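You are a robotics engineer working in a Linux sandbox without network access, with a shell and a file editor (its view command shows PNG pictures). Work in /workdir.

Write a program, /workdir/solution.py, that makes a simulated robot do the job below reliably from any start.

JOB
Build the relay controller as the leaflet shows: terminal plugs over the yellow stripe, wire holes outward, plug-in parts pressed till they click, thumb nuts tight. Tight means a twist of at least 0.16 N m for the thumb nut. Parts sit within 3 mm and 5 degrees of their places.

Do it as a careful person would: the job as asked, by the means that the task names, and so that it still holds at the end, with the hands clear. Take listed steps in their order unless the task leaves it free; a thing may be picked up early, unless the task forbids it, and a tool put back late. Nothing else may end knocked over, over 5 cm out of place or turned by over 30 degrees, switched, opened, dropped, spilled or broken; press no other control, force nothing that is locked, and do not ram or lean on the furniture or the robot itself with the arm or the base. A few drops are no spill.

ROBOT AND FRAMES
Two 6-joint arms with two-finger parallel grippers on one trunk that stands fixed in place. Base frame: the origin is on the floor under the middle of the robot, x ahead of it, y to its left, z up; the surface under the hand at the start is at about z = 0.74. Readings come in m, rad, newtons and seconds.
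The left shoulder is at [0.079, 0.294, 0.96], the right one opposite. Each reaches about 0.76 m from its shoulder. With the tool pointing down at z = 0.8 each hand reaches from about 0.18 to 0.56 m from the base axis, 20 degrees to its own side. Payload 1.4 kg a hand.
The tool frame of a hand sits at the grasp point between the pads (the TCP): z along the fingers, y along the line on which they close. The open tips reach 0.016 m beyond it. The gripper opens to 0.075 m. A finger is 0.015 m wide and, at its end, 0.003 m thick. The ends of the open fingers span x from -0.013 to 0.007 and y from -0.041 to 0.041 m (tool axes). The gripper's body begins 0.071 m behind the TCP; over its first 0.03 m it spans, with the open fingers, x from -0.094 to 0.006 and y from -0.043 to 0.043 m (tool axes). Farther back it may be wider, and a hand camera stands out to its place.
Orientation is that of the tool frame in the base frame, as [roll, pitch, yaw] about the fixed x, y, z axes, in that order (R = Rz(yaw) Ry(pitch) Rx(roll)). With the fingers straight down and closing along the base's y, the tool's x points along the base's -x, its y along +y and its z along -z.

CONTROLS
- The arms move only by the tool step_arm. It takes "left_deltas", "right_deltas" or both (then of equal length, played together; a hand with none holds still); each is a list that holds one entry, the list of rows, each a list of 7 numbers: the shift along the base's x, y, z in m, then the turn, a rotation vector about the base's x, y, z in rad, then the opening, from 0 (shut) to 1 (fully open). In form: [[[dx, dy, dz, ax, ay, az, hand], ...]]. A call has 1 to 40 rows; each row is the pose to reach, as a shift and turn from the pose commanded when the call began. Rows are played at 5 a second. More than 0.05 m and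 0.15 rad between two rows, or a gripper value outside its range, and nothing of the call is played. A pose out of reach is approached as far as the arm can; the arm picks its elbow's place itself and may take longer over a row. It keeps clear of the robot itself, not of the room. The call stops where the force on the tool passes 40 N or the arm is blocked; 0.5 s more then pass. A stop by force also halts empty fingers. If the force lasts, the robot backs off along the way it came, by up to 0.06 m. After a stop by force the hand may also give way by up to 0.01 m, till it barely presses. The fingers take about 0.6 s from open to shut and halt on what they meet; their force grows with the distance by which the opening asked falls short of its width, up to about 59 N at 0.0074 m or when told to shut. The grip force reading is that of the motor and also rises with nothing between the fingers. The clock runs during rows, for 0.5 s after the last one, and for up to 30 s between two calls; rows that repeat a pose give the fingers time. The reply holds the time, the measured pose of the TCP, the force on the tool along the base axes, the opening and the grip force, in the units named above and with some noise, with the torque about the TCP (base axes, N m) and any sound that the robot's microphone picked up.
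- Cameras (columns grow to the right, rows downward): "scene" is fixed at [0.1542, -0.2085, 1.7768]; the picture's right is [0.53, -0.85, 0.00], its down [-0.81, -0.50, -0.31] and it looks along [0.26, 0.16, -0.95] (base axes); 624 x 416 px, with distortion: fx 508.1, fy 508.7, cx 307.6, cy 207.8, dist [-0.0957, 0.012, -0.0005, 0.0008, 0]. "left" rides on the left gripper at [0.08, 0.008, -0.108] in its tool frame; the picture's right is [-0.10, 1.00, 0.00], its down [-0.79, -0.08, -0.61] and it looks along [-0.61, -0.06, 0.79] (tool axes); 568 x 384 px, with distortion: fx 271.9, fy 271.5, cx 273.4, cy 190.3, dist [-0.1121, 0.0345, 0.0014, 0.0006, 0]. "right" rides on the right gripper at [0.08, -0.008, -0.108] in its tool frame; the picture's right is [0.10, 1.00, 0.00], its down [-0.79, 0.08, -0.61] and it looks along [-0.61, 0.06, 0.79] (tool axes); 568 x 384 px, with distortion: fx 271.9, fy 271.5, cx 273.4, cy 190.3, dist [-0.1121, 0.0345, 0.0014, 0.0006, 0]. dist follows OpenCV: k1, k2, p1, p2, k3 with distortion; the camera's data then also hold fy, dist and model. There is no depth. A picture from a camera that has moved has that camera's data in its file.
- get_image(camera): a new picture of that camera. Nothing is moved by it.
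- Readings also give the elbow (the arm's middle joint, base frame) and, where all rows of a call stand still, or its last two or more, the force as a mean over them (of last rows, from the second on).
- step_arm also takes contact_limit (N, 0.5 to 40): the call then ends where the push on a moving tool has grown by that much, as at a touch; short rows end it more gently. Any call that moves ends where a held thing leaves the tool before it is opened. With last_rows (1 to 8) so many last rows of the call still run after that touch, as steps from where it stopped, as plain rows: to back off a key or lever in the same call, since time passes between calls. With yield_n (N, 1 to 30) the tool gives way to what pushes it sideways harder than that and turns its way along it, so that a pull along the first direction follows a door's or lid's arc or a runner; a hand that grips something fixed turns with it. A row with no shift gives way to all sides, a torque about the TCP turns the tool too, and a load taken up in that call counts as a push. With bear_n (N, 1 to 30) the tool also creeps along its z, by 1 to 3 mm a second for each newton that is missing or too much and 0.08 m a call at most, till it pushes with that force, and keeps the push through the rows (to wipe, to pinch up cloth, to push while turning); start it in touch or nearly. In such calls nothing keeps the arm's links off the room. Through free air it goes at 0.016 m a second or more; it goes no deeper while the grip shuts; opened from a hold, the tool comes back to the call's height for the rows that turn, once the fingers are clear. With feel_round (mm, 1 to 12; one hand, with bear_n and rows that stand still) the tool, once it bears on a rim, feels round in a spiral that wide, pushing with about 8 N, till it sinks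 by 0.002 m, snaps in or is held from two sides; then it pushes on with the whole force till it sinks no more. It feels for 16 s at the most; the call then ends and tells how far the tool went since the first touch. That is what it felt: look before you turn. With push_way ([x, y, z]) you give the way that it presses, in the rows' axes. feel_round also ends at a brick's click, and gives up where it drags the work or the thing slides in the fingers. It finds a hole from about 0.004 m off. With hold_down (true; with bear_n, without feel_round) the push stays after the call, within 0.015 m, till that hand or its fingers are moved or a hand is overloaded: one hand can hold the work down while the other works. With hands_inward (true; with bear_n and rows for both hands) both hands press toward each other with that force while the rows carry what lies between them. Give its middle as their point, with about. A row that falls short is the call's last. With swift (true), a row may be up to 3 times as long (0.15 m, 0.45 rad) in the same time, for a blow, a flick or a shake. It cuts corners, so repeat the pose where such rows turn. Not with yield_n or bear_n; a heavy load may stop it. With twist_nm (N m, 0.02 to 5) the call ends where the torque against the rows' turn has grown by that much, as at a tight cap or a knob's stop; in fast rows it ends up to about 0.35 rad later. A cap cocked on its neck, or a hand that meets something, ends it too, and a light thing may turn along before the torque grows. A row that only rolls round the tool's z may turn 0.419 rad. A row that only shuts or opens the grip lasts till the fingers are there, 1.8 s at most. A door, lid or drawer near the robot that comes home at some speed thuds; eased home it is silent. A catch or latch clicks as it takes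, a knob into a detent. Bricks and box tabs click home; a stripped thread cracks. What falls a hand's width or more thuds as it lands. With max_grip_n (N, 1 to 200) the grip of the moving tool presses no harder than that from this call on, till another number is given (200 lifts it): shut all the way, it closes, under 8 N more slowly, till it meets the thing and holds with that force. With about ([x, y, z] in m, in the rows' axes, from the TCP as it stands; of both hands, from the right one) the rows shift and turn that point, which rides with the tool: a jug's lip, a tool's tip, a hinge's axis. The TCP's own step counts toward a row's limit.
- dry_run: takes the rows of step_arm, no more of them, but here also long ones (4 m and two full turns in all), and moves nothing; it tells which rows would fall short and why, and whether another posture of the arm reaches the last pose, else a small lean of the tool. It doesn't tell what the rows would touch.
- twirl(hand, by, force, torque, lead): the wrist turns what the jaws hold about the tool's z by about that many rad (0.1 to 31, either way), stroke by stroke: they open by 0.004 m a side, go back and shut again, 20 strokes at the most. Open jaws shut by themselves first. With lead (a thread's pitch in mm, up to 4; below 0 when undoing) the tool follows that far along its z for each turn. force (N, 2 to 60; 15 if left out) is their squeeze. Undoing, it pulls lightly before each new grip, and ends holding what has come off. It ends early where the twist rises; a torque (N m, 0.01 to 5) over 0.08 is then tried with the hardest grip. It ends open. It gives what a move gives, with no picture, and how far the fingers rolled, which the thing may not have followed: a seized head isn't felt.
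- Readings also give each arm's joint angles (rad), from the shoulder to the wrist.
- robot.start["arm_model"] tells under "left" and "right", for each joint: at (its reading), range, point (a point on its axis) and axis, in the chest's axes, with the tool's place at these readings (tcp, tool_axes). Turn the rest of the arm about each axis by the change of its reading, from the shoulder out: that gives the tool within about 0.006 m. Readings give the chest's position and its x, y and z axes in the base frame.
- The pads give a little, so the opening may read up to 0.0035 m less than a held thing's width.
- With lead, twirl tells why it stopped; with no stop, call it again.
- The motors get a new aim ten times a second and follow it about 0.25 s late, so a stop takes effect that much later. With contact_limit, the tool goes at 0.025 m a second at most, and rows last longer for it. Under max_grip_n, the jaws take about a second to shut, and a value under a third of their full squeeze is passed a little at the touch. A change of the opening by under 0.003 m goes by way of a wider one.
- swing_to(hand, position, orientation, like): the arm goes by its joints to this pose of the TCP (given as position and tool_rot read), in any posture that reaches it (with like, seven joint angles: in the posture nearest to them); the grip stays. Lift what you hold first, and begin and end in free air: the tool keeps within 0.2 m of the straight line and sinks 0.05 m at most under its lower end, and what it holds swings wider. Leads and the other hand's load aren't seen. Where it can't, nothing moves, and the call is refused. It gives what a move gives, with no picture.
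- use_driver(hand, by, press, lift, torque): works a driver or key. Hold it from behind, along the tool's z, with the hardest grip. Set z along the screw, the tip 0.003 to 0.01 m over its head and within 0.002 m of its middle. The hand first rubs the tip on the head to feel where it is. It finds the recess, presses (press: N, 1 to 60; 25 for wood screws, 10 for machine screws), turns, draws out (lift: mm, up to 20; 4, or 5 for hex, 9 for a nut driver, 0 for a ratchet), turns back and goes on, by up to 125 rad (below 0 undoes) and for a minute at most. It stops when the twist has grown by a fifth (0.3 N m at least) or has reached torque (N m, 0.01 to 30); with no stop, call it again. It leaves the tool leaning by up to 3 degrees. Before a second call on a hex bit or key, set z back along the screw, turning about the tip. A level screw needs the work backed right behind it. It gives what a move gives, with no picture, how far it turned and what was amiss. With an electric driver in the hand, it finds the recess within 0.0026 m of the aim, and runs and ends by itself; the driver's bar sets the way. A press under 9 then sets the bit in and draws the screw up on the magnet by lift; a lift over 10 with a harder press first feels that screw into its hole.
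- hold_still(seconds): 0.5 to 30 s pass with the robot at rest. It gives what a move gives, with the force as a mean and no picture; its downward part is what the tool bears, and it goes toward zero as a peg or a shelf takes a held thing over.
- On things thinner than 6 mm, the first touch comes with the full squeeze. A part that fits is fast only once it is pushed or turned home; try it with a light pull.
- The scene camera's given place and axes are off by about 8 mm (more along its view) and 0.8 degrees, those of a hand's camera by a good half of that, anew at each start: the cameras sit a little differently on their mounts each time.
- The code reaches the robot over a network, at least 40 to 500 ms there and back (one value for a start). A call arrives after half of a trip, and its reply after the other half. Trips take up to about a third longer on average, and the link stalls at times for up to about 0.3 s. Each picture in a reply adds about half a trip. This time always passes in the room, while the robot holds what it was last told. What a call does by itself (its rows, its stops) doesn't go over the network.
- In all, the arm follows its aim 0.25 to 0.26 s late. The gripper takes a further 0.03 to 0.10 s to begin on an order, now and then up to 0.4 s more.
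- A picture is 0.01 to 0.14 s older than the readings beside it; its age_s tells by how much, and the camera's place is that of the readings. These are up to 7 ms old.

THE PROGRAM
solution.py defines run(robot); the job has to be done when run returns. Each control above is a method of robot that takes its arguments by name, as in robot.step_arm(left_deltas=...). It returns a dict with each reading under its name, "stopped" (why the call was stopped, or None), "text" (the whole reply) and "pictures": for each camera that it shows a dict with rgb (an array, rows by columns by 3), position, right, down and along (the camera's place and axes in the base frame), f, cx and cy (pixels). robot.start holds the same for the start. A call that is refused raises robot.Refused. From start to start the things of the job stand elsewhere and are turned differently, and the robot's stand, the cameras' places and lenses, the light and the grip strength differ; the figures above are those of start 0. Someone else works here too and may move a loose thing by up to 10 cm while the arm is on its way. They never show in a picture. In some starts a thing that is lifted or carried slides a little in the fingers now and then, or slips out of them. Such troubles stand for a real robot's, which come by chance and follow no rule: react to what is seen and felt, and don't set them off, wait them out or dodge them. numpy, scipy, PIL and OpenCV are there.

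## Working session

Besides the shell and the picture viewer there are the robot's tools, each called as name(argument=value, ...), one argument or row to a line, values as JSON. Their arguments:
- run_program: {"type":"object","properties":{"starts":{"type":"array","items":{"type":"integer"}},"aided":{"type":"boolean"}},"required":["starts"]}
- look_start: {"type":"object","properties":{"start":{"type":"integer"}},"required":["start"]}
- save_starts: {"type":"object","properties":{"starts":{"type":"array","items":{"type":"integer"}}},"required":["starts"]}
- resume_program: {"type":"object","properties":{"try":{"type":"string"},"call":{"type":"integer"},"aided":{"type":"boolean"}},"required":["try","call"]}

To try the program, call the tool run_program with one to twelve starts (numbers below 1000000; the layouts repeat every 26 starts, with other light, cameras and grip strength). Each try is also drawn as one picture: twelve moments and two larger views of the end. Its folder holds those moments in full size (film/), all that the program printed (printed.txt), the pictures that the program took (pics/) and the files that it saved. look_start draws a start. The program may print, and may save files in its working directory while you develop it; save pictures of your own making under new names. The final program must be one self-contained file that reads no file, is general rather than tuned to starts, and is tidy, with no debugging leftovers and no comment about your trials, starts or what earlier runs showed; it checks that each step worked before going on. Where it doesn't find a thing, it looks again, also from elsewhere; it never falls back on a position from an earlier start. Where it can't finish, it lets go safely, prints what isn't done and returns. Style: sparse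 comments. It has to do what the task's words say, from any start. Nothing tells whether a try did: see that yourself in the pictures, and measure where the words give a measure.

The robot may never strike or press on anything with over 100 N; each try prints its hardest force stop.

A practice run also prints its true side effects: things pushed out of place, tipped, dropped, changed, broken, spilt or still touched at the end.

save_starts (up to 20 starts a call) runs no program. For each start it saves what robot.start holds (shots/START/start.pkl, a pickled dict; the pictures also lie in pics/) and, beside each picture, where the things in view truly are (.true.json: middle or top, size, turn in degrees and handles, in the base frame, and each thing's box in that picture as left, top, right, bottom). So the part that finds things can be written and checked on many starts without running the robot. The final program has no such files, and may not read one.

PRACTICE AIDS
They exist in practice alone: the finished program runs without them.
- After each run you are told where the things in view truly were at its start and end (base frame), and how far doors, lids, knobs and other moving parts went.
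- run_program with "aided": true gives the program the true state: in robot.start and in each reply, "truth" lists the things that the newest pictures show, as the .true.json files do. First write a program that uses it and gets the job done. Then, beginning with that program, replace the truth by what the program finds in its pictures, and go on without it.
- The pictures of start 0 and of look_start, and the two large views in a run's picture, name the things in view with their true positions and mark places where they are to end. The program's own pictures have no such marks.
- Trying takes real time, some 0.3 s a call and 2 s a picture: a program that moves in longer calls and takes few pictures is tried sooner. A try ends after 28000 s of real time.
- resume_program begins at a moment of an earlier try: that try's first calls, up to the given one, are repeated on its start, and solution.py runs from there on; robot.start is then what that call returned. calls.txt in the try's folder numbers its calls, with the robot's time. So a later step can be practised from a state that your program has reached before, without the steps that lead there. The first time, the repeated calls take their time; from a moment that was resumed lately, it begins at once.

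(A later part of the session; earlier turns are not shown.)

```bash
cd /workdir; cat src/60_plan.py src/50_find.py
```

```text
# ---------------------------------------------------------------- planning grips

TILTS = (np.arange(72) - 36) * 5 * DEG
CLOSINGS = np.array([turn(2, np.pi / 2), np.eye(4), turn(0, np.pi / 2)])
TO_PINCH = pose(p=PINCH)
REGRIP_COST = 4.0
RELEASE_GAP = 0.003
# Inexact grips for awkward parts, with what they cost: shifted, twisted or leaning.
FUDGES = [(TO_PINCH @ shift(x * MM, 0, 0) @ turn(2, twist * DEG) @ turn(0, lean * DEG) @ inv(TO_PINCH),
           abs(x) / 3 + (twist / 10) ** 2 + (lean / 10) ** 2)
          for x in (0, -3, 3) for twist in (0, -12, 12, -24, 24) for lean in (0, -10, 10, -20, 20) if not (x and lean)]


def holds_of(kind):
    """Every way to pinch a part: the tool's pose in the part's frame, and the axis along which it closes."""
    holds, axes = [], []
    for axis, flip in itertools.product(np.flatnonzero(kind.spans)[int(kind.round):], HALF_TURNS[:2]):
        holds.append(pose(p=kind.shape.centre if axis == 2 else kind.pinch) @ CLOSINGS[axis] @ flip @ turn(1, TILTS))
        axes += [axis] * len(TILTS)
    return np.concatenate(holds) @ inv(TO_PINCH), np.array(axes)


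def downward(tools):
    return (abs(tools[..., 2, 1]) < 0.45) & (tools[..., 2, 2] < -0.55)


def effort(arm, tools):
    """What it costs the arm to come down to these poses."""
    cost = np.full(tools.shape[:-2], np.inf)
    down = downward(tools)
    cost[down] = arm.strain(tools[down]) + 2.5 * np.arccos(-tools[down][:, 2, 2].clip(-1, 1)) ** 2
    return cost


def crowding(terrain, tools, width, floor=0.001):
    """A cost for tool poses that come near other things; infinite where they touch."""
    probes = gripper_probes(width)
    fingers, body = probes[:-len(BODY_PROBES)], BODY_PROBES
    cost = np.where(terrain.clearance(tools, fingers, 0.002) > floor, 0, np.inf)
    cost += 0.7 * (terrain.clearance(tools, fingers, 0.006) < floor)
    return cost + np.interp(terrain.clearance(tools, body, 0.008), (0.004, 0.02), (1, 0), np.inf)


def cheapest(costs, extra):
    """The index and size of the least sum of a cost and an extra one that is slow to work out."""
    order = np.argsort(costs)[:np.isfinite(costs).sum()]
    best, least = None, np.inf
    for start in range(0, len(order), 150):
        some = order[start:start + 150]
        if costs[some[0]] >= least:
            break
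        sums = costs[some] + extra(some)
        if sums.min() < least:
            best, least = some[sums.argmin()], sums.min()
    return best, least


class Grip:
    """A way to take a part, and once it is taken, the tool's pose in the part's frame."""

    def __init__(self, arm, part, hold, axis, gap, cost):
        self.arm, self.part, self.hold, self.axis, self.gap, self.cost = arm, part, hold, axis, gap, cost
        self.span = part.kind.spans[axis]

    @property
    def T(self):
        return self.arm.tool @ inv(self.hold)


class Plan:
    """The cheapest ways to get a kind of part to its goals, if need be by setting it down and taking it anew."""

    def __init__(self, bench, kind, goals):
        self.bench, self.kind = bench, kind
        self.spins = turn(2, np.arange(kind.spins) * 2 * np.pi / kind.spins)
        self.goals = (np.array(goals)[:, None] @ self.spins).reshape(-1, 4, 4)
        if kind.reversible:
            self.goals = np.concatenate([self.goals, about_centre(kind, self.goals, HALF_TURNS[2])])
        self.holds, self.axes = holds_of(kind)
        terrain = bench.terrain()
        finish = np.array([[self.fitting(arm, hold, kind.spans[axis], terrain)[1] for hold, axis in zip(self.holds, self.axes)]
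                           for arm in bench.arms])
        self.rests, taking, leaving = self.staging()
        self.held = finish
        for _ in range(4):
            self.resting = (taking + self.held[:, None]).min((0, 2)) + REGRIP_COST
            self.held = np.minimum(finish, (leaving + self.resting[:, None]).min(1, initial=np.inf))

    def fitting(self, arm, hold, span, terrain):
        """The best goal for a part that is held in this way, and its cost."""
        if not downward(hold) and not (self.kind.reversible and downward(HALF_TURNS[2] @ hold)):
            return None, np.inf
        if self.kind is NUT and hold[2, 2] > -np.cos(23 * DEG):
            return None, np.inf
        tools = self.goals @ hold
        k, cost = cheapest(effort(arm, tools) + effort(arm, raised(tools, STUD_TOP - self.goals[0, 2, 3])),
                           lambda some: crowding(terrain, tools[some], span + 2 * RELEASE_GAP))
        return (None, cost) if k is None else (self.goals[k], cost)

    def spots(self):
        """Free places for setting a part down, spread over the mat."""
        if self.kind.large:
            return np.array([[-0.015, y, 0.008] for y in (0.245, -0.245)])
        grid = np.mgrid[-0.07:0.18:0.008, -0.36:0.36:0.008, :1].reshape(3, -1).T
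        terrain = self.bench.terrain()
        grid = grid[(abs(terrain.height(grid, 0.026)) < 0.001) & (terrain.height(grid, 0.04) < 0.009)]
        wishes = [(0.11, y, 0) for y in (-0.12, 0, 0.12)] + [(-0.02, y, 0) for y in (-0.245, -0.15, 0.15, 0.245)]
        return grid[np.unique([norm(grid - wish).argmin() for wish in wishes])]

    def staging(self):
        """Poses in which a part can be set down, and what it costs each arm to take or leave it there with each hold."""
        kind, shape = self.kind, self.kind.shape
        stances = STANCES[[0] if kind.large else [0, 1, 2, 3] if kind.round else range(6)]
        turns = (YAWS[:, None] @ stances @ pose(p=-shape.centre)).reshape(-1, 4, 4)
        turns[:, 2, 3] -= (shape.corners @ turns[:, 2, :3].T + turns[:, 2, 3]).min(0)
        across, along = (np.einsum("rij,hj->irh", turns[:, :3, :3], self.holds[:, :3, k]) for k in (1, 2))
        yaw = np.rint(np.arctan2(-across[0], across[1]) / (15 * DEG)).astype(int) % 24
        tilt = np.rint(np.arctan2(along[0] * across[1] - along[1] * across[0], -along[2]) / (5 * DEG) + 36).astype(int) % 72
        askew = np.where(abs(across[2]) < 0.1, 0, np.inf) + np.where(kind.round & (abs(turns[:, 2:3, 2]) < 0.5), 6, 0)
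        terrain = self.bench.terrain(self.bench.loose(kind)[0] if kind.large else None)
        rests, taking, leaving = [], [], []
        for spot in self.spots():
            tools = tool_pose(spot + 0.013 * EZ, np.arange(24)[:, None] * 15 * DEG, TILTS) @ inv(TO_PINCH)
            ease = np.array([effort(arm, tools) for arm in self.bench.arms])
            usable = np.isfinite(ease).any(0)
            ease[:, usable] += crowding(terrain, tools[usable], 0.036)
            tipped = np.min([np.roll(ease, k, -1) + 0.5 * k * k for k in self.tips()], 0)
            poses = pose(p=spot) @ turns
            free = terrain.clearance(poses, kind.paint.points, 0.006) > -0.001
            rests.append(poses[free])
            taking.append((ease[:, yaw, tilt] + askew)[:, free])
            leaving.append((tipped[:, yaw, tilt] + askew)[:, free])
        return np.concatenate(rests), np.concatenate(taking, 1), np.concatenate(leaving, 1)

    def tips(self):
        """By how many steps of tilt a part may lean when it is let go, and still settle."""
        most = 0 if self.kind.large else 1 if self.kind is LONG_SPACER else 3
        return np.arange(-most, most + 1)

    def leaving(self, grip):
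        """The best pose in which to let go of a held part for now, the pose that it settles in, and the cost."""
        terrain, tips = self.bench.terrain(), self.tips()
        tools = (self.rests[:, None] @ grip.hold @ TO_PINCH @ turn(1, tips * 5 * DEG) @ inv(TO_PINCH)).reshape(-1, 4, 4)
        costs = (self.resting[:, None] + 0.5 * tips ** 2).ravel() + effort(grip.arm, tools)
        width = grip.span + 2 * RELEASE_GAP

        def grounded(some):
            low = np.minimum(terrain.clearance(tools[some] @ inv(grip.hold), self.kind.paint.points, 0),
                             terrain.clearance(tools[some], gripper_probes(width)[:-len(BODY_PROBES)], 0.002) - 0.0015)
            out = tools[some].copy()
            out[..., 2, 3] -= low
            return out

        def extra(some):
            drop = terrain.clearance(grounded(some) @ inv(grip.hold), self.kind.paint.points, 0)
            return crowding(terrain, grounded(some), width) + (drop / 0.003) ** 2

        k, cost = cheapest(costs, extra)
        return (None, None, cost) if k is None else (grounded(k) @ inv(grip.hold), self.rests[k // len(tips)], cost)

    def taking(self, part):
        """The best grip on a part as it lies."""
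        grips = [self.best_grip(part, arm, held, FUDGES[:1]) for arm, held in zip(self.bench.arms, self.held)]
        if min(grip.cost for grip in grips) > 3 * REGRIP_COST:
            grips += [self.best_grip(part, arm, held, FUDGES[1:]) for arm, held in zip(self.bench.arms, self.held)]
        return min(grips, key=lambda grip: grip.cost)

    def best_grip(self, part, arm, held, fudges):
        kind, terrain = self.kind, self.bench.terrain(part)
        tools = (part.T @ (self.spins if kind.round else np.eye(4)[None]))[:, None] @ self.holds
        usable = downward(tools) & np.isfinite(held)
        index = np.tile(np.nonzero(usable)[1], len(fudges))
        costs = np.repeat([cost for _, cost in fudges], usable.sum()) + held[index]
        tools = np.concatenate([tools[usable] @ fudge for fudge, _ in fudges])
        costs += effort(arm, tools) + 5 * tools[:, 2, 1] ** 2
        top = apply(part.T, kind.paint.points)[:, 2].max()
        rolling = kind.round and abs(part.T[2, 2]) < 0.7
        best = Grip(arm, part, None, 1, 0, np.inf)
        for axis, (gap, narrow) in itertools.product(np.unique(self.axes), ((0.011, 0), (0.007, 0.3), (0.003, 1.3))):
            width = kind.spans[axis] + 2 * gap
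            fingers = np.vstack([gripper_probes(w)[:-len(BODY_PROBES)] for w in (width, kind.spans[axis])])
            highest = part.centre[2] - 0.001 if rolling and axis < 2 else top - 0.0035

            def clear(some):
                out = tools[some].copy()
                out[..., 2, 3] += np.maximum(0.002 - terrain.clearance(out, fingers, 0.002), 0)
                return out

            def extra(some):
                out = clear(some)
                depth = highest - (out[:, 2, :3] @ fingers.T + out[:, 2, 3:]).min(1)
                return crowding(terrain, out, width) + np.interp(depth, (0, 0.003), (2, 0), np.inf)

            k, cost = cheapest(np.where((self.axes[index] == axis) & (costs + narrow < best.cost), costs + narrow, np.inf), extra)
            if cost < best.cost:
                best = Grip(arm, part, inv(part.T) @ clear(k), axis, gap, cost)
        return best


# ---------------------------------------------------------------- finding parts

YAWS = turn(2, np.arange(24) * 15 * DEG)
# Upright, upside down, and on each of the four sides.
STANCES = np.array([turn(0, 0), turn(1, np.pi), *turn(1, [np.pi / 2, -np.pi / 2]), *turn(0, [np.pi / 2, -np.pi / 2])])
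HALF_TURNS = np.array([np.eye(4), turn(0, np.pi), turn(1, np.pi), turn(2, np.pi)])
JITTER = np.random.default_rng(0).normal(size=(90, 6)) * (np.arange(90) > 0)[:, None]
LOOSE = spread(0.004, 0.15)
FLAT = spread((0.004, 0.004, 1e-5), (1e-4, 1e-4, 0.15))


class Part:
    def __init__(self, kind, T):
        self.kind, self.T = kind, T
        self.fitted = self.checked = False

    @property
    def centre(self):
        return apply(self.T, self.kind.shape.centre)


def about_centre(kind, T, turns):
    centre = pose(p=kind.patch)
    return T @ centre @ turns @ inv(centre)


def tidied(kind, T):
    """The same placement of a round part, with its y axis level and, if both ends are alike, its top up."""
    if kind.reversible and T[2, 2] < 0:
        T = about_centre(kind, T, HALF_TURNS[1])
    return T @ turn(2, np.arctan2(T[2, 1], T[2, 0])) if kind.round else T


def squared(kind, T):
    """The nearest pose with one of the part's axes plumb, and how far it leans from that."""
    T = tidied(kind, T)
    k = np.argmax(abs(T[2, :3]))
    axis = np.cross(T[:3, k] * np.sign(T[2, k]), EZ)
    lean = np.arcsin(min(norm(axis), 1))
    return about_centre(kind, T, pose(rotation(T[:3, :3].T @ unit(axis) * lean))), lean


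def nearest_shots(shots, point, others, count):
    seeing = [shot for shot in shots if shot.sees(point[None], others)[0]]
    return sorted(seeing, key=lambda shot: norm(shot.eye - point))[:count]


def neighbours(things, place):
    return [(shape, T) for shape, T in things
            if shape is not LEAFLET and norm(apply(T, shape.centre) - place) < 0.035 + norm(shape.size) / 2]


def unexplained(kind, shots, known):
    """The pictures without the known things that could be taken for this kind of part."""
    alike = [COLOUR_NAMES.index(c) for c in (("white", "any") if kind is SHORT_SPACER else (kind.colour,))]
    hulls = [apply(T, shape.hull(i, 0.001)) for shape, T in known
             for i in ([0] if shape.size.max() < 0.05 else np.flatnonzero(np.isin(shape.colour, alike)))
             if kind is not SHORT_SPACER or shape.half[i].max() < 0.04]
    return [shot.without(hulls) for shot in shots]


def painted(paint, shots, poses):
    right, seen = paint.score(shots, poses)
    return right - 0.4 * seen


def climb(paint, shots, T, about, scales):
    """Moves a pose at random, by ever less, to where its colours fit the pictures best."""
    for shrink in (1, 0.7, 0.4):
        steps = JITTER * scales * shrink
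        moves = np.tile(np.eye(4), (len(steps), 1, 1))
        moves[:, :3, :3] = Rotation.from_rotvec(steps[:, 3:]).as_matrix()
        centre = apply(T, about)
        moves[:, :3, 3] = centre + steps[:, :3] - moves[:, :3, :3] @ centre
        T = moves[painted(paint, shots, moves @ T).argmax()] @ T
    return T


def refine(kind, shots, T, ground, others, reaches=(5, 3, 2)):
    """Fits a part's pose, stands it on what is under it if it nearly does, and rates the result."""
    T, share = fit_pose(shots, kind.shape, T, reaches, LOOSE, others)
    flat, lean = squared(kind, T)
    gap = apply(flat, kind.shape.corners)[:, 2].min() - ground.height(apply(flat, kind.shape.centre))
    if not kind.large and lean < 8 * DEG and abs(gap) < 0.004:
        flat, flat_share = fit_pose(shots, kind.shape, raised(flat, -gap), (3, 2), FLAT, others)
        if flat_share > 0.8 * share:
            T, share = flat, max(share, flat_share)
    return tidied(kind, T), share * kind.paint.rating(shots, T, others)


def identify(kind, shots, place, ground, others):
    """The pose of such a part near this place that explains the pictures best, and its rating."""
    shots = unexplained(kind, nearest_shots(shots, place, [thing for thing in others if thing[0] is LEAFLET], 5), others)
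    if not shots:
        return pose(p=place), 0.0
    others = neighbours(others, place)
    yaws = turn(2, np.arange(0, 360 / kind.spins, 3) * DEG) if kind.large else YAWS
    stances = STANCES[[0] if kind.large else [0, 2] if kind.reversible else [0, 1, 2] if kind.round else range(6)]
    scales = np.array((0.003, 0.003, 0.003, 0.03, 0.03, 0.04) if kind.large else (0.003, 0.003, 0.0015, 0.08, 0.08, 0.15))

    def best_of(poses, count):
        poses = np.array(poses)
        return list(poses[np.argsort(-painted(kind.paint, shots, poses))[:count]])

    seeds = []
    for stance in stances:
        poses = yaws @ stance @ pose(p=-kind.patch)
        z = ground.height(place) + 0.004 * kind.large - apply(poses[0], kind.shape.corners)[:, 2].min()
        seeds.append(climb(kind.paint, shots, best_of(shift(*place[:2], z) @ poses, 1)[0], kind.patch, scales))
    seeds = best_of(seeds, 3)
    if not kind.large:
        turned = [about_centre(kind, T, pose(rotation(T[2, :3] * np.pi / 2))) for T in seeds]
        seeds = best_of(seeds + [climb(kind.paint, shots, T, kind.patch, scales) for T in turned], 4)
    fits = []
    for T in seeds:
        T = fit_pose(shots, kind.shape, T, (9, 6) if kind.large else (5,), LOOSE, others)[0]
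        if not kind.large:
            T = max(about_centre(kind, T, HALF_TURNS), key=lambda twin: kind.paint.rating(shots, twin, others))
        fits.append(refine(kind, shots, T, ground, others, (4, 2, 2)))
    return max(fits, key=lambda fit: fit[1])


def certainty(kind, shots, T, others):
    """How much better this pose fits than the part turned round or over."""
    twins = HALF_TURNS[1:1 if kind.reversible or kind.large else 3 if kind.spins > 1 else 4]
    rivals = [kind.paint.rating(shots, twin, others) for twin in about_centre(kind, T, twins)]
    return kind.paint.rating(shots, T, others) - max(rivals, default=0)


def find_leaflet(shots):
    x, y, yaw = (a.ravel() for a in np.mgrid[0.22:0.4:0.012, -0.16:0.2:0.018, -0.36:0.37:0.06])
    poses = turn(2, yaw) @ turn(1, -LEAFLET_SLOPE)
    poses[:, :3, 3] = np.c_[x, y, np.full(len(x), TABLE_Z)]
    shots = nearest_shots(shots, np.array([0.32, 0.0, 0.04]), (), 5)
    scores = np.concatenate([painted(LEAFLET_PRINT, shots, some) for some in np.array_split(poses, 8)])
    return climb(LEAFLET_PRINT, shots, poses[scores.argmax()], np.zeros(3), np.array([0.005, 0.008, 0, 0, 0, 0.03]))


class Evidence:
    """How the pictures colour each spot just above the ground."""

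    CELL = 0.004

    def __init__(self, shots, low, high, ground, leaflet):
        grid = np.mgrid[low[0]:high[0]:self.CELL, low[1]:high[1]:self.CELL, :1][..., 0].transpose(1, 2, 0)
        grid[..., 2] = ndimage.grey_opening(ground.height(grid), 3) + 0.007
        self.grid, self.shots, self.views = grid, shots, []
        clear = (apply(inv(leaflet), grid)[..., 2] > 0) | (abs(apply(inv(leaflet), grid)[..., 1]) > 0.215)
        for shot in shots:
            uv = shot.project(grid)
            weight = shot.sees(grid, [(LEAFLET, leaflet)], uv) * clear / np.maximum(norm(grid - shot.eye), 0.25)
            self.views.append((np.int16(np.rint(uv)), np.float32(weight)))

    def places(self, kind, known):
        """Spots that show the kind's colour, best first."""
        found, total = 0, 2
        for shot, (uv, weight) in zip(unexplained(kind, self.shots, known), self.views):
            weight = weight * shot.shows(uv)
            found, total = found + weight * shot.like(kind.colour, uv), total + weight
        span = min(np.median(kind.shape.size), 0.026)
        found = ndimage.gaussian_filter(found / total, 0.25 * span / self.CELL)
        peaks = (found == ndimage.maximum_filter(found, 2 * round(0.7 * span / self.CELL) + 1)) & (found > 0.1)
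        return self.grid[peaks][np.argsort(-found[peaks])]
```

```bash
cd /workdir; cat src/10_kin.py src/30_models.py; cat dev/log.py dev/lib.py
```

```text
"""Assembles the relay controller with two soft-jointed arms, guided by the hand cameras."""
import copy
import itertools

import cv2
import numpy as np
from scipy import ndimage
from scipy.optimize import least_squares
from scipy.spatial.transform import Rotation

cv2.setNumThreads(1)

DEG = np.pi / 180
MM = 0.001
EX, EY, EZ = np.eye(3)
HANDS = ("left", "right")
SIDE = {"left": 1.0, "right": -1.0}


# ---------------------------------------------------------------- poses

def pose(R=None, p=None):
    T = np.eye(4)
    if R is not None:
        T[:3, :3] = R
    if p is not None:
        T[:3, 3] = p
    return T


def shift(x, y, z):
    return pose(p=(x, y, z))


def turn(axis, angle):
    """Turns about the x, y or z axis (0, 1, 2) for any array of angles."""
    angle = np.asarray(angle, float)
    T = np.zeros(angle.shape + (4, 4))
    i, j = (axis + 1) % 3, (axis + 2) % 3
    T[..., axis, axis] = T[..., 3, 3] = 1
    T[..., i, i] = T[..., j, j] = np.cos(angle)
    T[..., j, i] = np.sin(angle)
    T[..., i, j] = -np.sin(angle)
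    return T


def inv(T):
    out = np.zeros_like(T)
    out[..., :3, :3] = np.swapaxes(T[..., :3, :3], -1, -2)
    out[..., :3, 3] = -np.einsum("...ji,...j->...i", T[..., :3, :3], T[..., :3, 3])
    out[..., 3, 3] = 1
    return out


def apply(T, points):
    return np.asarray(points) @ T[:3, :3].T + T[:3, 3]


def rotation(vector):
    return cv2.Rodrigues(np.array(vector, float))[0]


def rotvec(R):
    return Rotation.from_matrix(R).as_rotvec()


def nudge(twist):
    return pose(rotation(twist[3:]), twist[:3])


def twist_of(T):
    return np.r_[T[:3, 3], rotvec(T[:3, :3])]


def offset_of(T, origin):
    """The shift and turn, in base axes, that lead from origin to T."""
    turned = rotvec(T[..., :3, :3] @ np.swapaxes(origin[..., :3, :3], -1, -2))
    return np.concatenate([T[..., :3, 3] - origin[..., :3, 3], turned], -1)


def moved_by(T, offset):
    return pose(rotation(offset[3:]) @ T[:3, :3], T[:3, 3] + offset[:3])


def raised(T, height):
    return shift(0, 0, height) @ T


def blend(A, B, share):
    R = rotation(share * rotvec(B[:3, :3] @ A[:3, :3].T)) @ A[:3, :3]
    return pose(R, A[:3, 3] + share * (B[:3, 3] - A[:3, 3]))


def norm(v):
    return np.linalg.norm(v, axis=-1)


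def unit(v):
    return v / (norm(v)[..., None] + 1e-12)


def wrap(angle, period=2 * np.pi):
    return (angle + period / 2) % period - period / 2


# ---------------------------------------------------------------- kinematics

LINKS = np.array([[0.02, 0, 0], [0, 0, 0.264], [0.245, 0, 0.06], [0.074, 0, 0], [0, 0, 0], [0.1663, 0, -0.044]])
JOINT_AXES = (2, 1, 1, 1, 2, 0)
FLANGE = pose([[0, 0, 1], [0, 1, 0], [-1, 0, 0]])
Q_LOW = np.array([-2.5, -1.53, -1.26, -1.535, -1.535, -2.059])
Q_HIGH = np.array([2.5, 2.05, 1.48, 1.535, 1.535, 2.059])


def shoulder(hand):
    return np.array([0.06, 0.3 * SIDE[hand], 0.96])


def joint_frames(hand, q):
    """The frames just behind each joint, then that of the tool."""
    q = np.asarray(q)
    T, frames = pose(p=shoulder(hand)), []
    for j in range(6):
        T = T @ turn(JOINT_AXES[j], q[..., j])
        frames.append(T)
        T = T @ pose(p=LINKS[j])
    return frames + [T @ FLANGE]


def forward(hand, q):
    return joint_frames(hand, q)[-1]


def inverse(hand, T):
    """Joint angles for tool poses; a pose too far away gives an elbow beyond its limit."""
    R = T[..., :3, :3] @ FLANGE[:3, :3].T
    wrist = T[..., :3, 3] - R @ LINKS[5] - shoulder(hand)
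    q1 = np.arctan2(wrist[..., 1], wrist[..., 0])
    R = turn(2, -q1)[..., :3, :3] @ R
    pitch = np.arctan2(-R[..., 2, 0], R[..., 0, 0])
    q5 = np.arcsin(np.clip(R[..., 1, 0], -1, 1))
    q6 = np.arctan2(-R[..., 1, 2], R[..., 1, 1])
    out = norm(wrist[..., :2]) - LINKS[0, 0] - LINKS[3, 0] * np.cos(pitch)
    up = wrist[..., 2] + LINKS[3, 0] * np.sin(pitch)
    a, b = norm(LINKS[1]), norm(LINKS[2])
    bend = np.arccos(np.clip((out ** 2 + up ** 2 - a * a - b * b) / (2 * a * b), -1, 1))
    q2 = np.arctan2(out, up) - np.arctan2(b * np.sin(bend), a + b * np.cos(bend))
    q3 = bend - np.arctan2(LINKS[2, 0], LINKS[2, 2])
    return np.stack([q1, q2, q3, pitch - q2 - q3, q5, q6], -1)


def joint_margin(q):
    return np.minimum(q - Q_LOW, Q_HIGH - q).min(-1)


def tool_pose(p, yaw=0.0, tilt=0.0):
    """Fingers down, tipped away from the camera by tilt, then turned by yaw."""
    return pose(p=p) @ turn(2, yaw) @ turn(1, np.pi - np.asarray(tilt))


# ---------------------------------------------------------------- the kit
# All places are in the mat's frame: origin under the middle of the base plate, x away from the yellow stripe.
# A part's own frame has these axes once it is fitted, and its origin in the middle of its underside.

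CORNERS = list(itertools.product((1, -1), (1, -1)))
TABLE_Z = -8 * MM
PLATE_Z = 5 * MM
STUD_TOP = 67 * MM
STUDS = [np.array([52.5 * a, 80 * b]) * MM for a, b in CORNERS]


def around(middle, half):
    return middle - half, middle + half


def level(z):
    return z, z


def fixture_solids():
    solids = [box((-93.7, 203.6), 388.6, (-8, 0), "mat", "pale", 0.3),
              box(73.1, 103.9, (0, 5), "pale", "mat", 0.5),
              box((-73.3, -63.8), 60.2, level(5), "amber"),
              box((187.7, 199.8), 55, level(0), "amber", weight=0.5)]
    for a, b in CORNERS:
        solids += [box(around(25 * a, 7.1), around(97 * b, 2.1), level(5), "dark", "pale"),
                   rod(52.5 * a, 80 * b, 2.35, (5, 67), "any", weight=0.3),
                   box((73.4 * a, 82.6 * a), (75 * b, 113.6 * b), (0, 4.5), "dark"),
                   box((50 * a, 82.6 * a), (104.6 * b, 113.6 * b), (0, 4.5), "dark")]
    solids += [box((-69.8, 39.9), around(y, 3.95), (0, 7.8), "dark", "mat") for y in (195, 295, -195, -295)]
    return solids + [rod(x, y, 1.8, (0, 7), "any", weight=0) for x in (100, 165) for y in range(-300, -100, 50)]


FIXTURE = Shape(fixture_solids(), 6)
MAT_POINTS = np.array([(x, y, 0) for x in range(-85, 200, 15) for y in range(-375, 380, 15)
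                       if x > 90 or abs(y) > 120]) * MM


LEAFLET = Shape([box((7, 307), 210, (-8, 0), "pale")], 100)
LEAFLET_SLOPE = 60 * DEG
LEAFLET_PRINT = Paint(Shape([box((24, 76), (-140, -62), level(0), "green"), box((35, 57), (68, 134), level(0), "green"),
                             box((20, 80), (-46, -30), level(0), "pale"), box((20, 80), (-172, -156), level(0), "pale"),
                             *(box((116, 131), around(y, 21), level(0), "green") for y in (-151, -50, 50, 151))], 100), 16)

BOARD_Z = PLATE_Z + 12 * MM
SEAT_Z = 3 * MM
RIM_Z = 11 * MM
COVER_Z = BOARD_Z + 39.6 * MM
SOCKETS = {"relay": [(38, 0), (38, 40), (38, -40)], "processor module": [(-4, 57)],
           "green plug": [(-49.5, 28)], "orange plug": [(-49.5, -30)]}


def board_solids():
    def socket(name, length, width, colour, weight=1.0):
        return [box(around(x, length), around(y, width), (1.6, 10.9), colour, weight=weight) for x, y in SOCKETS[name]]

    return [box(62.5, 90, (0, 1.6), "green", weight=0), box(62.5, 90, level(1.6), "green"),
            *(rod(52.5 * a, 80 * b, 3.2, level(1.6), "any", "green") for a, b in CORNERS),
            *socket("relay", 16.4, 12.3, "dark"), *socket("processor module", 20.3, 15.3, "dark"),
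            *socket("green plug", 9.6, 18.1, "green", 0.3), *socket("orange plug", 9.5, 14.3, "orange"),
            box(around(-6, 13), 19.1, (1.6, 27), "navy"), box(around(-6, 9), 16, level(27), "white", "navy"),
            rod(4, -52, 5, (1.6, 20), "any", weight=0.5), rod(-12, -68, 4, (1.6, 16), "any", weight=0.5)]


def cover_solids():
    return [box(62.5, 90, level(3), "any", weight=0.3), rod(0, 0, 10.9, (3, 20), "dark"),
            *(box((58.5 * a, 62.6 * a), 70, (2.6, 3.4), "dark") for a in (1, -1))]


def tube_solids(length, colour, bore):
    return [rod(0, 0, 6.4, (0, length), colour), *(rod(0, 0, 3, level(z), bore, colour) for z in (-0.01, length))]


def plug_solids(poles, colour):
    places = 7.8 * (np.arange(poles) - (poles - 1) / 2)
    return [box(7.4, 4 * poles - 0.1, (0, 20.8), colour),
            *(box(level(-7.4), around(y, 2.4), (9.5, 16.3), "black", colour, 0.3) for y in places),
            *(rod(0, y, 2.4, level(20.8), "metal", colour, 0.3) for y in places)]


class Kind:
    """A sort of part. It is spotted by a patch of its colour and pinched at a point, across any axis with a span."""

    def __init__(self, name, solids, colour, count, pinch, spins=1, spans=None, reversible=False, patch=None):
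        self.name, self.colour, self.count, self.spins, self.reversible = name, colour, count, spins, reversible
        self.large, self.round = spans is not None, spins > 2
        self.shape = Shape(solids, 5 if self.large else 2)
        self.paint = Paint(self.shape, 12 if self.large else np.median(self.shape.size) / MM / 4.5)
        self.pinch = np.array(pinch) * MM
        self.patch = self.shape.centre if patch is None else np.array(patch) * MM
        self.spans = np.array(spans) * MM if self.large else self.shape.size


SHORT_SPACER = Kind("short spacer", tube_solids(12, "nylon", "dark"), "nylon", 4, (0, 0, 9), 24, reversible=True)
LONG_SPACER = Kind("long spacer", tube_solids(38, "dark", "dark"), "dark", 4, (0, 0, 25), 24, reversible=True)
RELAY = Kind("relay", [box(13.9, 9.9, (0, 30), "amber"), box(14.05, 10.05, (2, 8.4), "dark", weight=0.5),
                       box(10, 8.2, level(30), "pale", "amber")], "amber", 3, (0, 0, 21), 2)
ORANGE_PLUG = Kind("orange plug", plug_solids(3, "orange"), "orange", 1, (0, 0, 17))
GREEN_PLUG = Kind("green plug", plug_solids(4, "green"), "green", 1, (0, 0, 17))
MODULE = Kind("processor module", [box(17.9, 12.9, (0, 18.4), "navy"), box((-16, 4.9), 10.5, level(18.9), "metal", "navy")],
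              "navy", 1, (0, 0, 16))
NUT = Kind("thumb nut", [rod(0, 0, 11.8, (4, 14), "red"), rod(0, 0, 6, (0, 4), "amber", weight=0.5),
                         rod(0, 0, 2.7, level(14), "red", "red")], "red", 4, (0, 0, 9.5), 24, patch=(0, 0, 9))
BOARD = Kind("board", board_solids(), "orange", 1, (-6, 0, 15), spans=(26, 38, 0), patch=(-49.5, -30, 6))
COVER = Kind("cover", cover_solids(), "dark", 1, (0, 0, 12), 2, spans=(22, 22, 0))
ORDER = (SHORT_SPACER, BOARD, RELAY, ORANGE_PLUG, GREEN_PLUG, MODULE, LONG_SPACER, COVER, NUT)
STACK_Z = {SHORT_SPACER: PLATE_Z, BOARD: BOARD_Z, LONG_SPACER: BOARD_Z + 1.6 * MM, COVER: COVER_Z, NUT: COVER_Z + 3 * MM}
SMALL_KINDS = (RELAY, MODULE, GREEN_PLUG, ORANGE_PLUG, NUT, LONG_SPACER, SHORT_SPACER)


# ---------------------------------------------------------------- the gripper

# The outline that the hand's camera sees of a finger, in mm in the tool frame, y counted from its pad.
FINGER_OUTLINE = np.array([[7.3, 21.34, -46.35], [7.29, 7.34, -12.91], [7.06, 2.53, 14.69], [6.39, 0.05, 14.67],
                           [-4.11, 0.14, 15.15], [-16.57, 0.11, 1.28], [-48.42, 2.29, -33.78]]) * MM
FINGER_HULLS = [np.array(hull) * MM for hull in (
    [[7, 0, 15], [7, 2.5, 15], [-4, 0, 15], [-4, 2.5, 15], [7.3, 0, -13], [7.3, 7.4, -13], [-29, 0, -13], [-29, 7.4, -13]],
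    [[7.3, 0, -13], [7.3, 7.4, -13], [-29, 0, -13], [-29, 7.4, -13], [7.3, 24, -52], [7.3, 24, -71], [7.3, 1, -71],
     [-65, 2, -52], [-65, 24, -52], [-80, 2, -71], [-80, 24, -71]])]
PALM_HULL = np.array(list(itertools.product((-94, 7), (-58, 58), (-63, -100)))) * MM
FULL_OPENING = 0.075
PINCH = np.array([0, 0, 9]) * MM


def finger_probes():
    points = []
    for z in (15, 11, 6, 0, -7, -15, -24, -34, -46, -58):
        back, thickness = np.interp(z, (-58, 1, 15), (-72, -17, -5)), np.interp(z, (-50, -13, 15), (23, 7.4, 3))
        points += itertools.product(np.linspace(back, 7, 2 + int((7 - back) / 8)), (0, thickness), (z,))
    return np.array(points) * MM


FINGER_PROBES = finger_probes()
BODY_PROBES = np.vstack([
    list(itertools.product(np.linspace(-94, 7, 9), np.linspace(-48, 48, 9), (-68,))),
    list(itertools.product((-96, -45, 0), (-45, 0, 45), (-100, -135, -170))),
    apply(shift(80, 0, -108) @ turn(1, -38 * DEG), list(itertools.product((-24, 0, 24), (-30, -15, 0, 15, 30), (5, -12, -30))))]) * MM


def gripper_probes(width):
    finger = FINGER_PROBES + EY * width / 2
    return np.vstack([finger, finger * [1, -1, 1], BODY_PROBES])


class Fingers:
    """The outline of both fingers at one opening, for matching like a Shape."""

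    def __init__(self, width):
        self.weight = np.ones(1)
        self.colour, self.outside = (np.array([COLOUR_NAMES.index(c)]) for c in ("dark", "any"))
        rows = []
        for a, b, n in zip(FINGER_OUTLINE, FINGER_OUTLINE[1:], (16, 12, 2, 2, 4, 24)):
            along = unit(b - a)
            for t, side in itertools.product((np.arange(n) + 0.5) / n, (1, -1)):
                rows.append(np.array([a + t * (b - a) + EY * width / 2, along, np.cross(along, EX - EZ)]) * [1, side, 1])
        self.rows = np.array(rows)

    def edges(self, eye):
        n = len(self.rows)
        return np.zeros(n, int), *self.rows.transpose(1, 0, 2), np.ones(n, bool)


def gripper_mask(shot, mount, width):
    hulls = [(hull + EY * width / 2) * [1, side, 1] for hull in FINGER_HULLS for side in (1, -1)] + [PALM_HULL]
    return cv2.dilate(np.uint8(shot_at(shot, mount).without(hulls).blocked), np.ones((5, 5), np.uint8)) > 0


# ---------------------------------------------------------------- obstacles

class Terrain:
    """The height of whatever stands on the table, on a grid."""

    CELL = 0.002
    ORIGIN = np.array([-0.2, -0.64])
    CELLS = np.array([420, 640])

    def __init__(self, things, ground=None):
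        self.heights = np.full(self.CELLS, TABLE_Z, np.float32) if ground is None else ground.heights.copy()
        self.grown = {0: self.heights}
        for shape, T in things:
            self.stamp(shape, T)

    def cells(self, points):
        index = np.clip(np.rint((points[..., :2] - self.ORIGIN) / self.CELL).astype(int), 0, self.CELLS - 1)
        return index[..., 0], index[..., 1]

    def stamp(self, shape, T):
        rows, columns = self.cells(apply(T, shape.corners))
        index = np.mgrid[rows.min():rows.max() + 1, columns.min():columns.max() + 1].reshape(2, -1).T
        eye = apply(T, shape.centre) + 100 * EZ
        for some in np.array_split(index, 1 + len(index) // 4000):
            rays = np.c_[some * self.CELL + self.ORIGIN, np.zeros(len(some))] - eye
            top = eye[2] * (1 - shape.entry(apply(inv(T), eye), rays @ T[:3, :3]).min(1))
            self.heights[tuple(some.T)] = np.maximum(self.heights[tuple(some.T)], top)

    def height(self, points, margin=0.0):
        n = round(margin / self.CELL)
        if n not in self.grown:
            self.grown[n] = cv2.dilate(self.heights, np.uint8(np.hypot(*np.mgrid[-n:n + 1, -n:n + 1]) < n + 0.5))
        return self.grown[n][self.cells(points)]

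    def clearance(self, poses, probes, margin):
        """How far the probes of each pose stay above everything within the margin of them."""
        world = probes @ np.swapaxes(poses[..., :3, :3], -1, -2) + poses[..., None, :3, 3]
        return (world[..., 2] - self.height(world, margin)).min(-1)


# ---- development logger
import pickle as _pk, time as _tm, os as _os, traceback as _tb
_LOG = [None]


def _fmt(a):
    if isinstance(a, np.ndarray) and a.shape == (4, 4):
        return '<%.1f %.1f %.1f | %.1f %.1f %.1f>' % (*a[:3, 3] * 1e3, *Rotation.from_matrix(a[:3, :3]).as_euler('xyz', degrees=True))
    if isinstance(a, np.ndarray): return '[' + ' '.join('%.1f' % x for x in a.ravel()) + ']'
    return '%.3f' % a if isinstance(a, (float, np.floating)) else str(a)


def trace(*a):
    r = _LOG[0]
    with open('trace.txt', 'a') as f:
        f.write('%4d %6.1f %s ' % (r.n, r.time, (r.pic or '').split('_')[0]) + ' '.join(_fmt(x) for x in a) + '\n')


def mmdeg(o):
    return np.r_[o[:3] * 1e3, o[3:] / DEG]


class _Log:
    def __init__(self, robot):
        self._r = robot; self.start = robot.start; self.Refused = robot.Refused
        self._f = open('log.pkl', 'wb'); self._dump('start', {}, robot.start); self.n = 0; self.last = robot.start; self.t0 = _tm.time(); self.wall = 0
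        self.pic = None; self.time = 0

    def _dump(self, name, kw, r):
        r = dict(r); r['pictures'] = {c: {k: v for k, v in p.items() if k != 'rgb'} for c, p in r.get('pictures', {}).items()}
        if name == 'get_image':
            fs = sorted((f for f in _os.listdir('pics') if f.endswith(kw['camera'] + '.png')), key=lambda f: int(f.split('_')[0]))
            self.pic = r['file'] = fs[-1] if fs else None
        _pk.dump((name, kw, r), self._f); self._f.flush()

    def note(self, tag, data):
        _pk.dump(('note', tag, data), self._f); self._f.flush()

    def __getattr__(self, name):
        fn = getattr(self._r, name)

        def call(**kw):
            t = _tm.time(); r = fn(**kw); self.wall += _tm.time() - t; self.n += 1; self.last = r; self.time = r.get('time', self.time)
            self._dump(name, kw, r)
            return r
        return call


_look = Bench.look


def _look2(self, arm, held=()):
    s = _look(self, arm, held)
    _LOG[0].note('shot', dict(file=_LOG[0].pic, hand=arm.hand, T=s.T, tool=s.tool, gain=s.gain, share=s.share, focal=s.focal, centre=s.centre, dist=s.dist,
                              mount=arm.camera.mount, width=arm.width, q=arm.q, trim=arm.trim, held=[T for _, T in held], leaflet=self.leaflets[0][1],
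                              parts=[(p.kind.name, p.T, p.fitted) for p in self.parts]))
    return s


Bench.look = _look2
_run = run


def run(robot):
    import warnings; warnings.filterwarnings('ignore', message='Gimbal')
    r = _LOG[0] = _Log(robot)
    try:
        _run(r)
    except Exception:
        trace(_tb.format_exc()); print(_tb.format_exc()[-400:])
    finally:
        print('wall %.0f calls %.0f cpu %.0f' % (_tm.time() - r.t0, r.wall, _tm.process_time()))
import glob
for _f in sorted(glob.glob('/workdir/src/*.py')): exec(compile(open(_f).read(),_f,'exec'))
_s=open('/workdir/dev/fix.py').read().split('\n',1)[1]; exec(_s)
def replay(run):
    L=load(run); st=L[0][2]
    sc=Shot(dict(st['pictures']['scene'],rgb=cv2.imread(f'{run}/pics/000_scene.png')[:,:,::-1].copy())); sc.balance()
    site,score=match_mat(sc,shift(.38,0,.748),0.25,np.arange(-10,11,2)*DEG)
    cams={h:HandCamera(Calibration(h,site),inv(rd(st,h))@Shot(dict(st['pictures'][h],rgb=sc.raw)).T) for h in HANDS}
    for h in HANDS: cams[h].find_mount([dict(st['pictures'][h],rgb=cv2.imread(f'{run}/pics/000_{h}.png')[:,:,::-1].copy())])
    for h in HANDS: cams[h].locate(dict(st['pictures'][h],rgb=cv2.imread(f'{run}/pics/000_{h}.png')[:,:,::-1].copy()),jq(st,h),.075,[(FIXTURE,np.eye(4))],[])
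    S=[]; thing=None
    for n,kw,r in L:
        if n=='note':
            if kw=='thing': thing=r
        elif 'left_position' in r: last=r
        elif n=='get_image' and kw['camera']!='scene':
            h=kw['camera']; q=(jq(last,h)+inverse(h,rd(last,h)))/2; pred=cams[h].calibration.tool(q)
            s=cams[h].locate(dict(r['pictures'][h],rgb=rgb(run,r)),q,last[h+'_grip_width'],[(FIXTURE,np.eye(4))],[]); s.thing=thing; s.hand=h; s.file=r['file']; thing=None; s.innov=offset_of(s.tool,pred); S.append(s)
    return site,cams,S
TRUE_SITE={0: (0.347, -0.005), 1: (0.397, -0.005), 2: (0.347, 0.045), 3: (0.397, -0.005), 4: (0.397, -0.005), 5: (0.397, -0.055), 6: (0.347, 0.045), 7: (0.347, -0.155), 8: (0.397, -0.005), 9: (0.347, -0.055), 10: (0.397, -0.055), 11: (0.347, 0.045), 12: (0.397, -0.105), 13: (0.347, -0.055), 14: (0.347, 0.045), 15: (0.347, -0.155), 16: (0.447, -0.055), 17: (0.347, -0.105), 18: (0.397, -0.055), 19: (0.397, -0.005), 20: (0.397, -0.055), 21: (0.397, -0.155), 22: (0.397, -0.005), 23: (0.347, -0.105), 24: (0.347, -0.105), 25: (0.397, -0.005)}
def truth_pose(st,t):
    c=np.array(t['centre'])-[*TRUE_SITE[st],.748]
    return pose(p=c)@turn(2,(t['yaw']+90)*DEG)@shift(0,0,-t['size'][2]/2)
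def rect(s,T,xs,ys,z,sc=5,grid=10):
    X,Y=np.meshgrid(np.arange(xs,-xs,-1/sc),np.arange(ys,-ys,-1/sc),indexing='ij')
    im=np.clip(s.colours(s.project(apply(T,np.stack([X,Y,0*X+z],-1)*MM)))*255,0,255).astype(np.uint8)[:,:,::-1].copy()
    if grid:
        for x in range(-(xs//grid)*grid,xs+1,grid):
            for y in range(-(ys//grid)*grid,ys+1,grid): cv2.circle(im,(int((ys-y)*sc),int((xs-x)*sc)),2 if x%50==0 and y%50==0 else 1,(0,0,255) if x and y else (0,255,255),-1)
    return im
KINDS={k.name:k for k in (BOARD,COVER,*SMALL_KINDS)}
def trace(*a): pass
def mmdeg(o): return np.r_[o[:3]*1e3,o[3:]/DEG]
np.set_printoptions(precision=2,suppress=True,linewidth=200)
def fmt(a): return '<%.1f %.1f %.1f | %.1f %.1f %.1f>' % (*a[:3, 3] * 1e3, *Rotation.from_matrix(a[:3, :3]).as_euler('xyz', degrees=True))
class Run:
    def __init__(s,name):
        s.dir=sorted(glob.glob(f'/workdir/runs/{name}'))[-1]; s.L=load(s.dir); s.N={int(r['file'].split('_')[0]):r for n,kw,r in s.L if n=='note' and kw=='shot'}
    def shot(s,k):
        r=s.N[k]; T=r['T']
        x=Shot(dict(rgb=cv2.imread(f"{s.dir}/pics/{r['file']}")[:,:,::-1].copy(),f=r['focal'][0],fy=r['focal'][1],cx=r['centre'][0],cy=r['centre'][1],dist=r['dist'],right=T[:3,0],down=T[:3,1],along=T[:3,2],position=T[:3,3]))
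        x.gain=r['gain']; x.tool=r['tool']; x.share=r['share']; x.blocked=gripper_mask(x,r['mount'],r['width']); x.r=r
        x.things=[(KINDS[n].shape,T) for n,T,f in r['parts']]; return x
def zoom(s,p,items=(),r=40,sc=4):
    return crop(draw(s,items,sc),s.project(np.array(p))+.5,r,sc)
def moves(d):
    """yields hand, kw, aim joints per row, q before, q after, reply, whether the aim is exactly known"""
    L=[x for x in load(d) if x[0]!='note']; aim={h:rd(L[0][2],h) for h in HANDS}; ok={h:True for h in HANDS}; last=L[0][2]; Q=lambda r,h:(jq(r,h)+inverse(h,rd(r,h)))/2
    for i,(n,kw,r) in enumerate(L):
        if n=='swing_to': aim[kw['hand']]=pose(Rotation.from_euler('xyz',kw['orientation']).as_matrix(),kw['position']); ok[kw['hand']]=True
        if n=='twirl': aim[kw['hand']]=rd(r,kw['hand']); ok[kw['hand']]=False
        if n=='step_arm':
            for h in HANDS:
                if h+'_deltas' in kw:
                    P=np.array([moved_by(aim[h],np.array(x[:6])) for x in kw[h+'_deltas'][0]]); aim[h]=P[-1]
                    if r.get('stopped') or 'bear_n' in kw or 'out of reach' in r['text'] or "robot's body" in r['text']: aim[h]=rd(r,h); ok[h]=False
                    yield i,h,kw,inverse(h,P),Q(last,h),Q(r,h),r,ok[h]
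        if 'left_position' in r: last=r
import re
def extra(r): return ' / '.join(x for x in r['text'].split('\n') if not re.match(r'(time|left_|right_|chest|stops so|left joints|right joints)',x))
```

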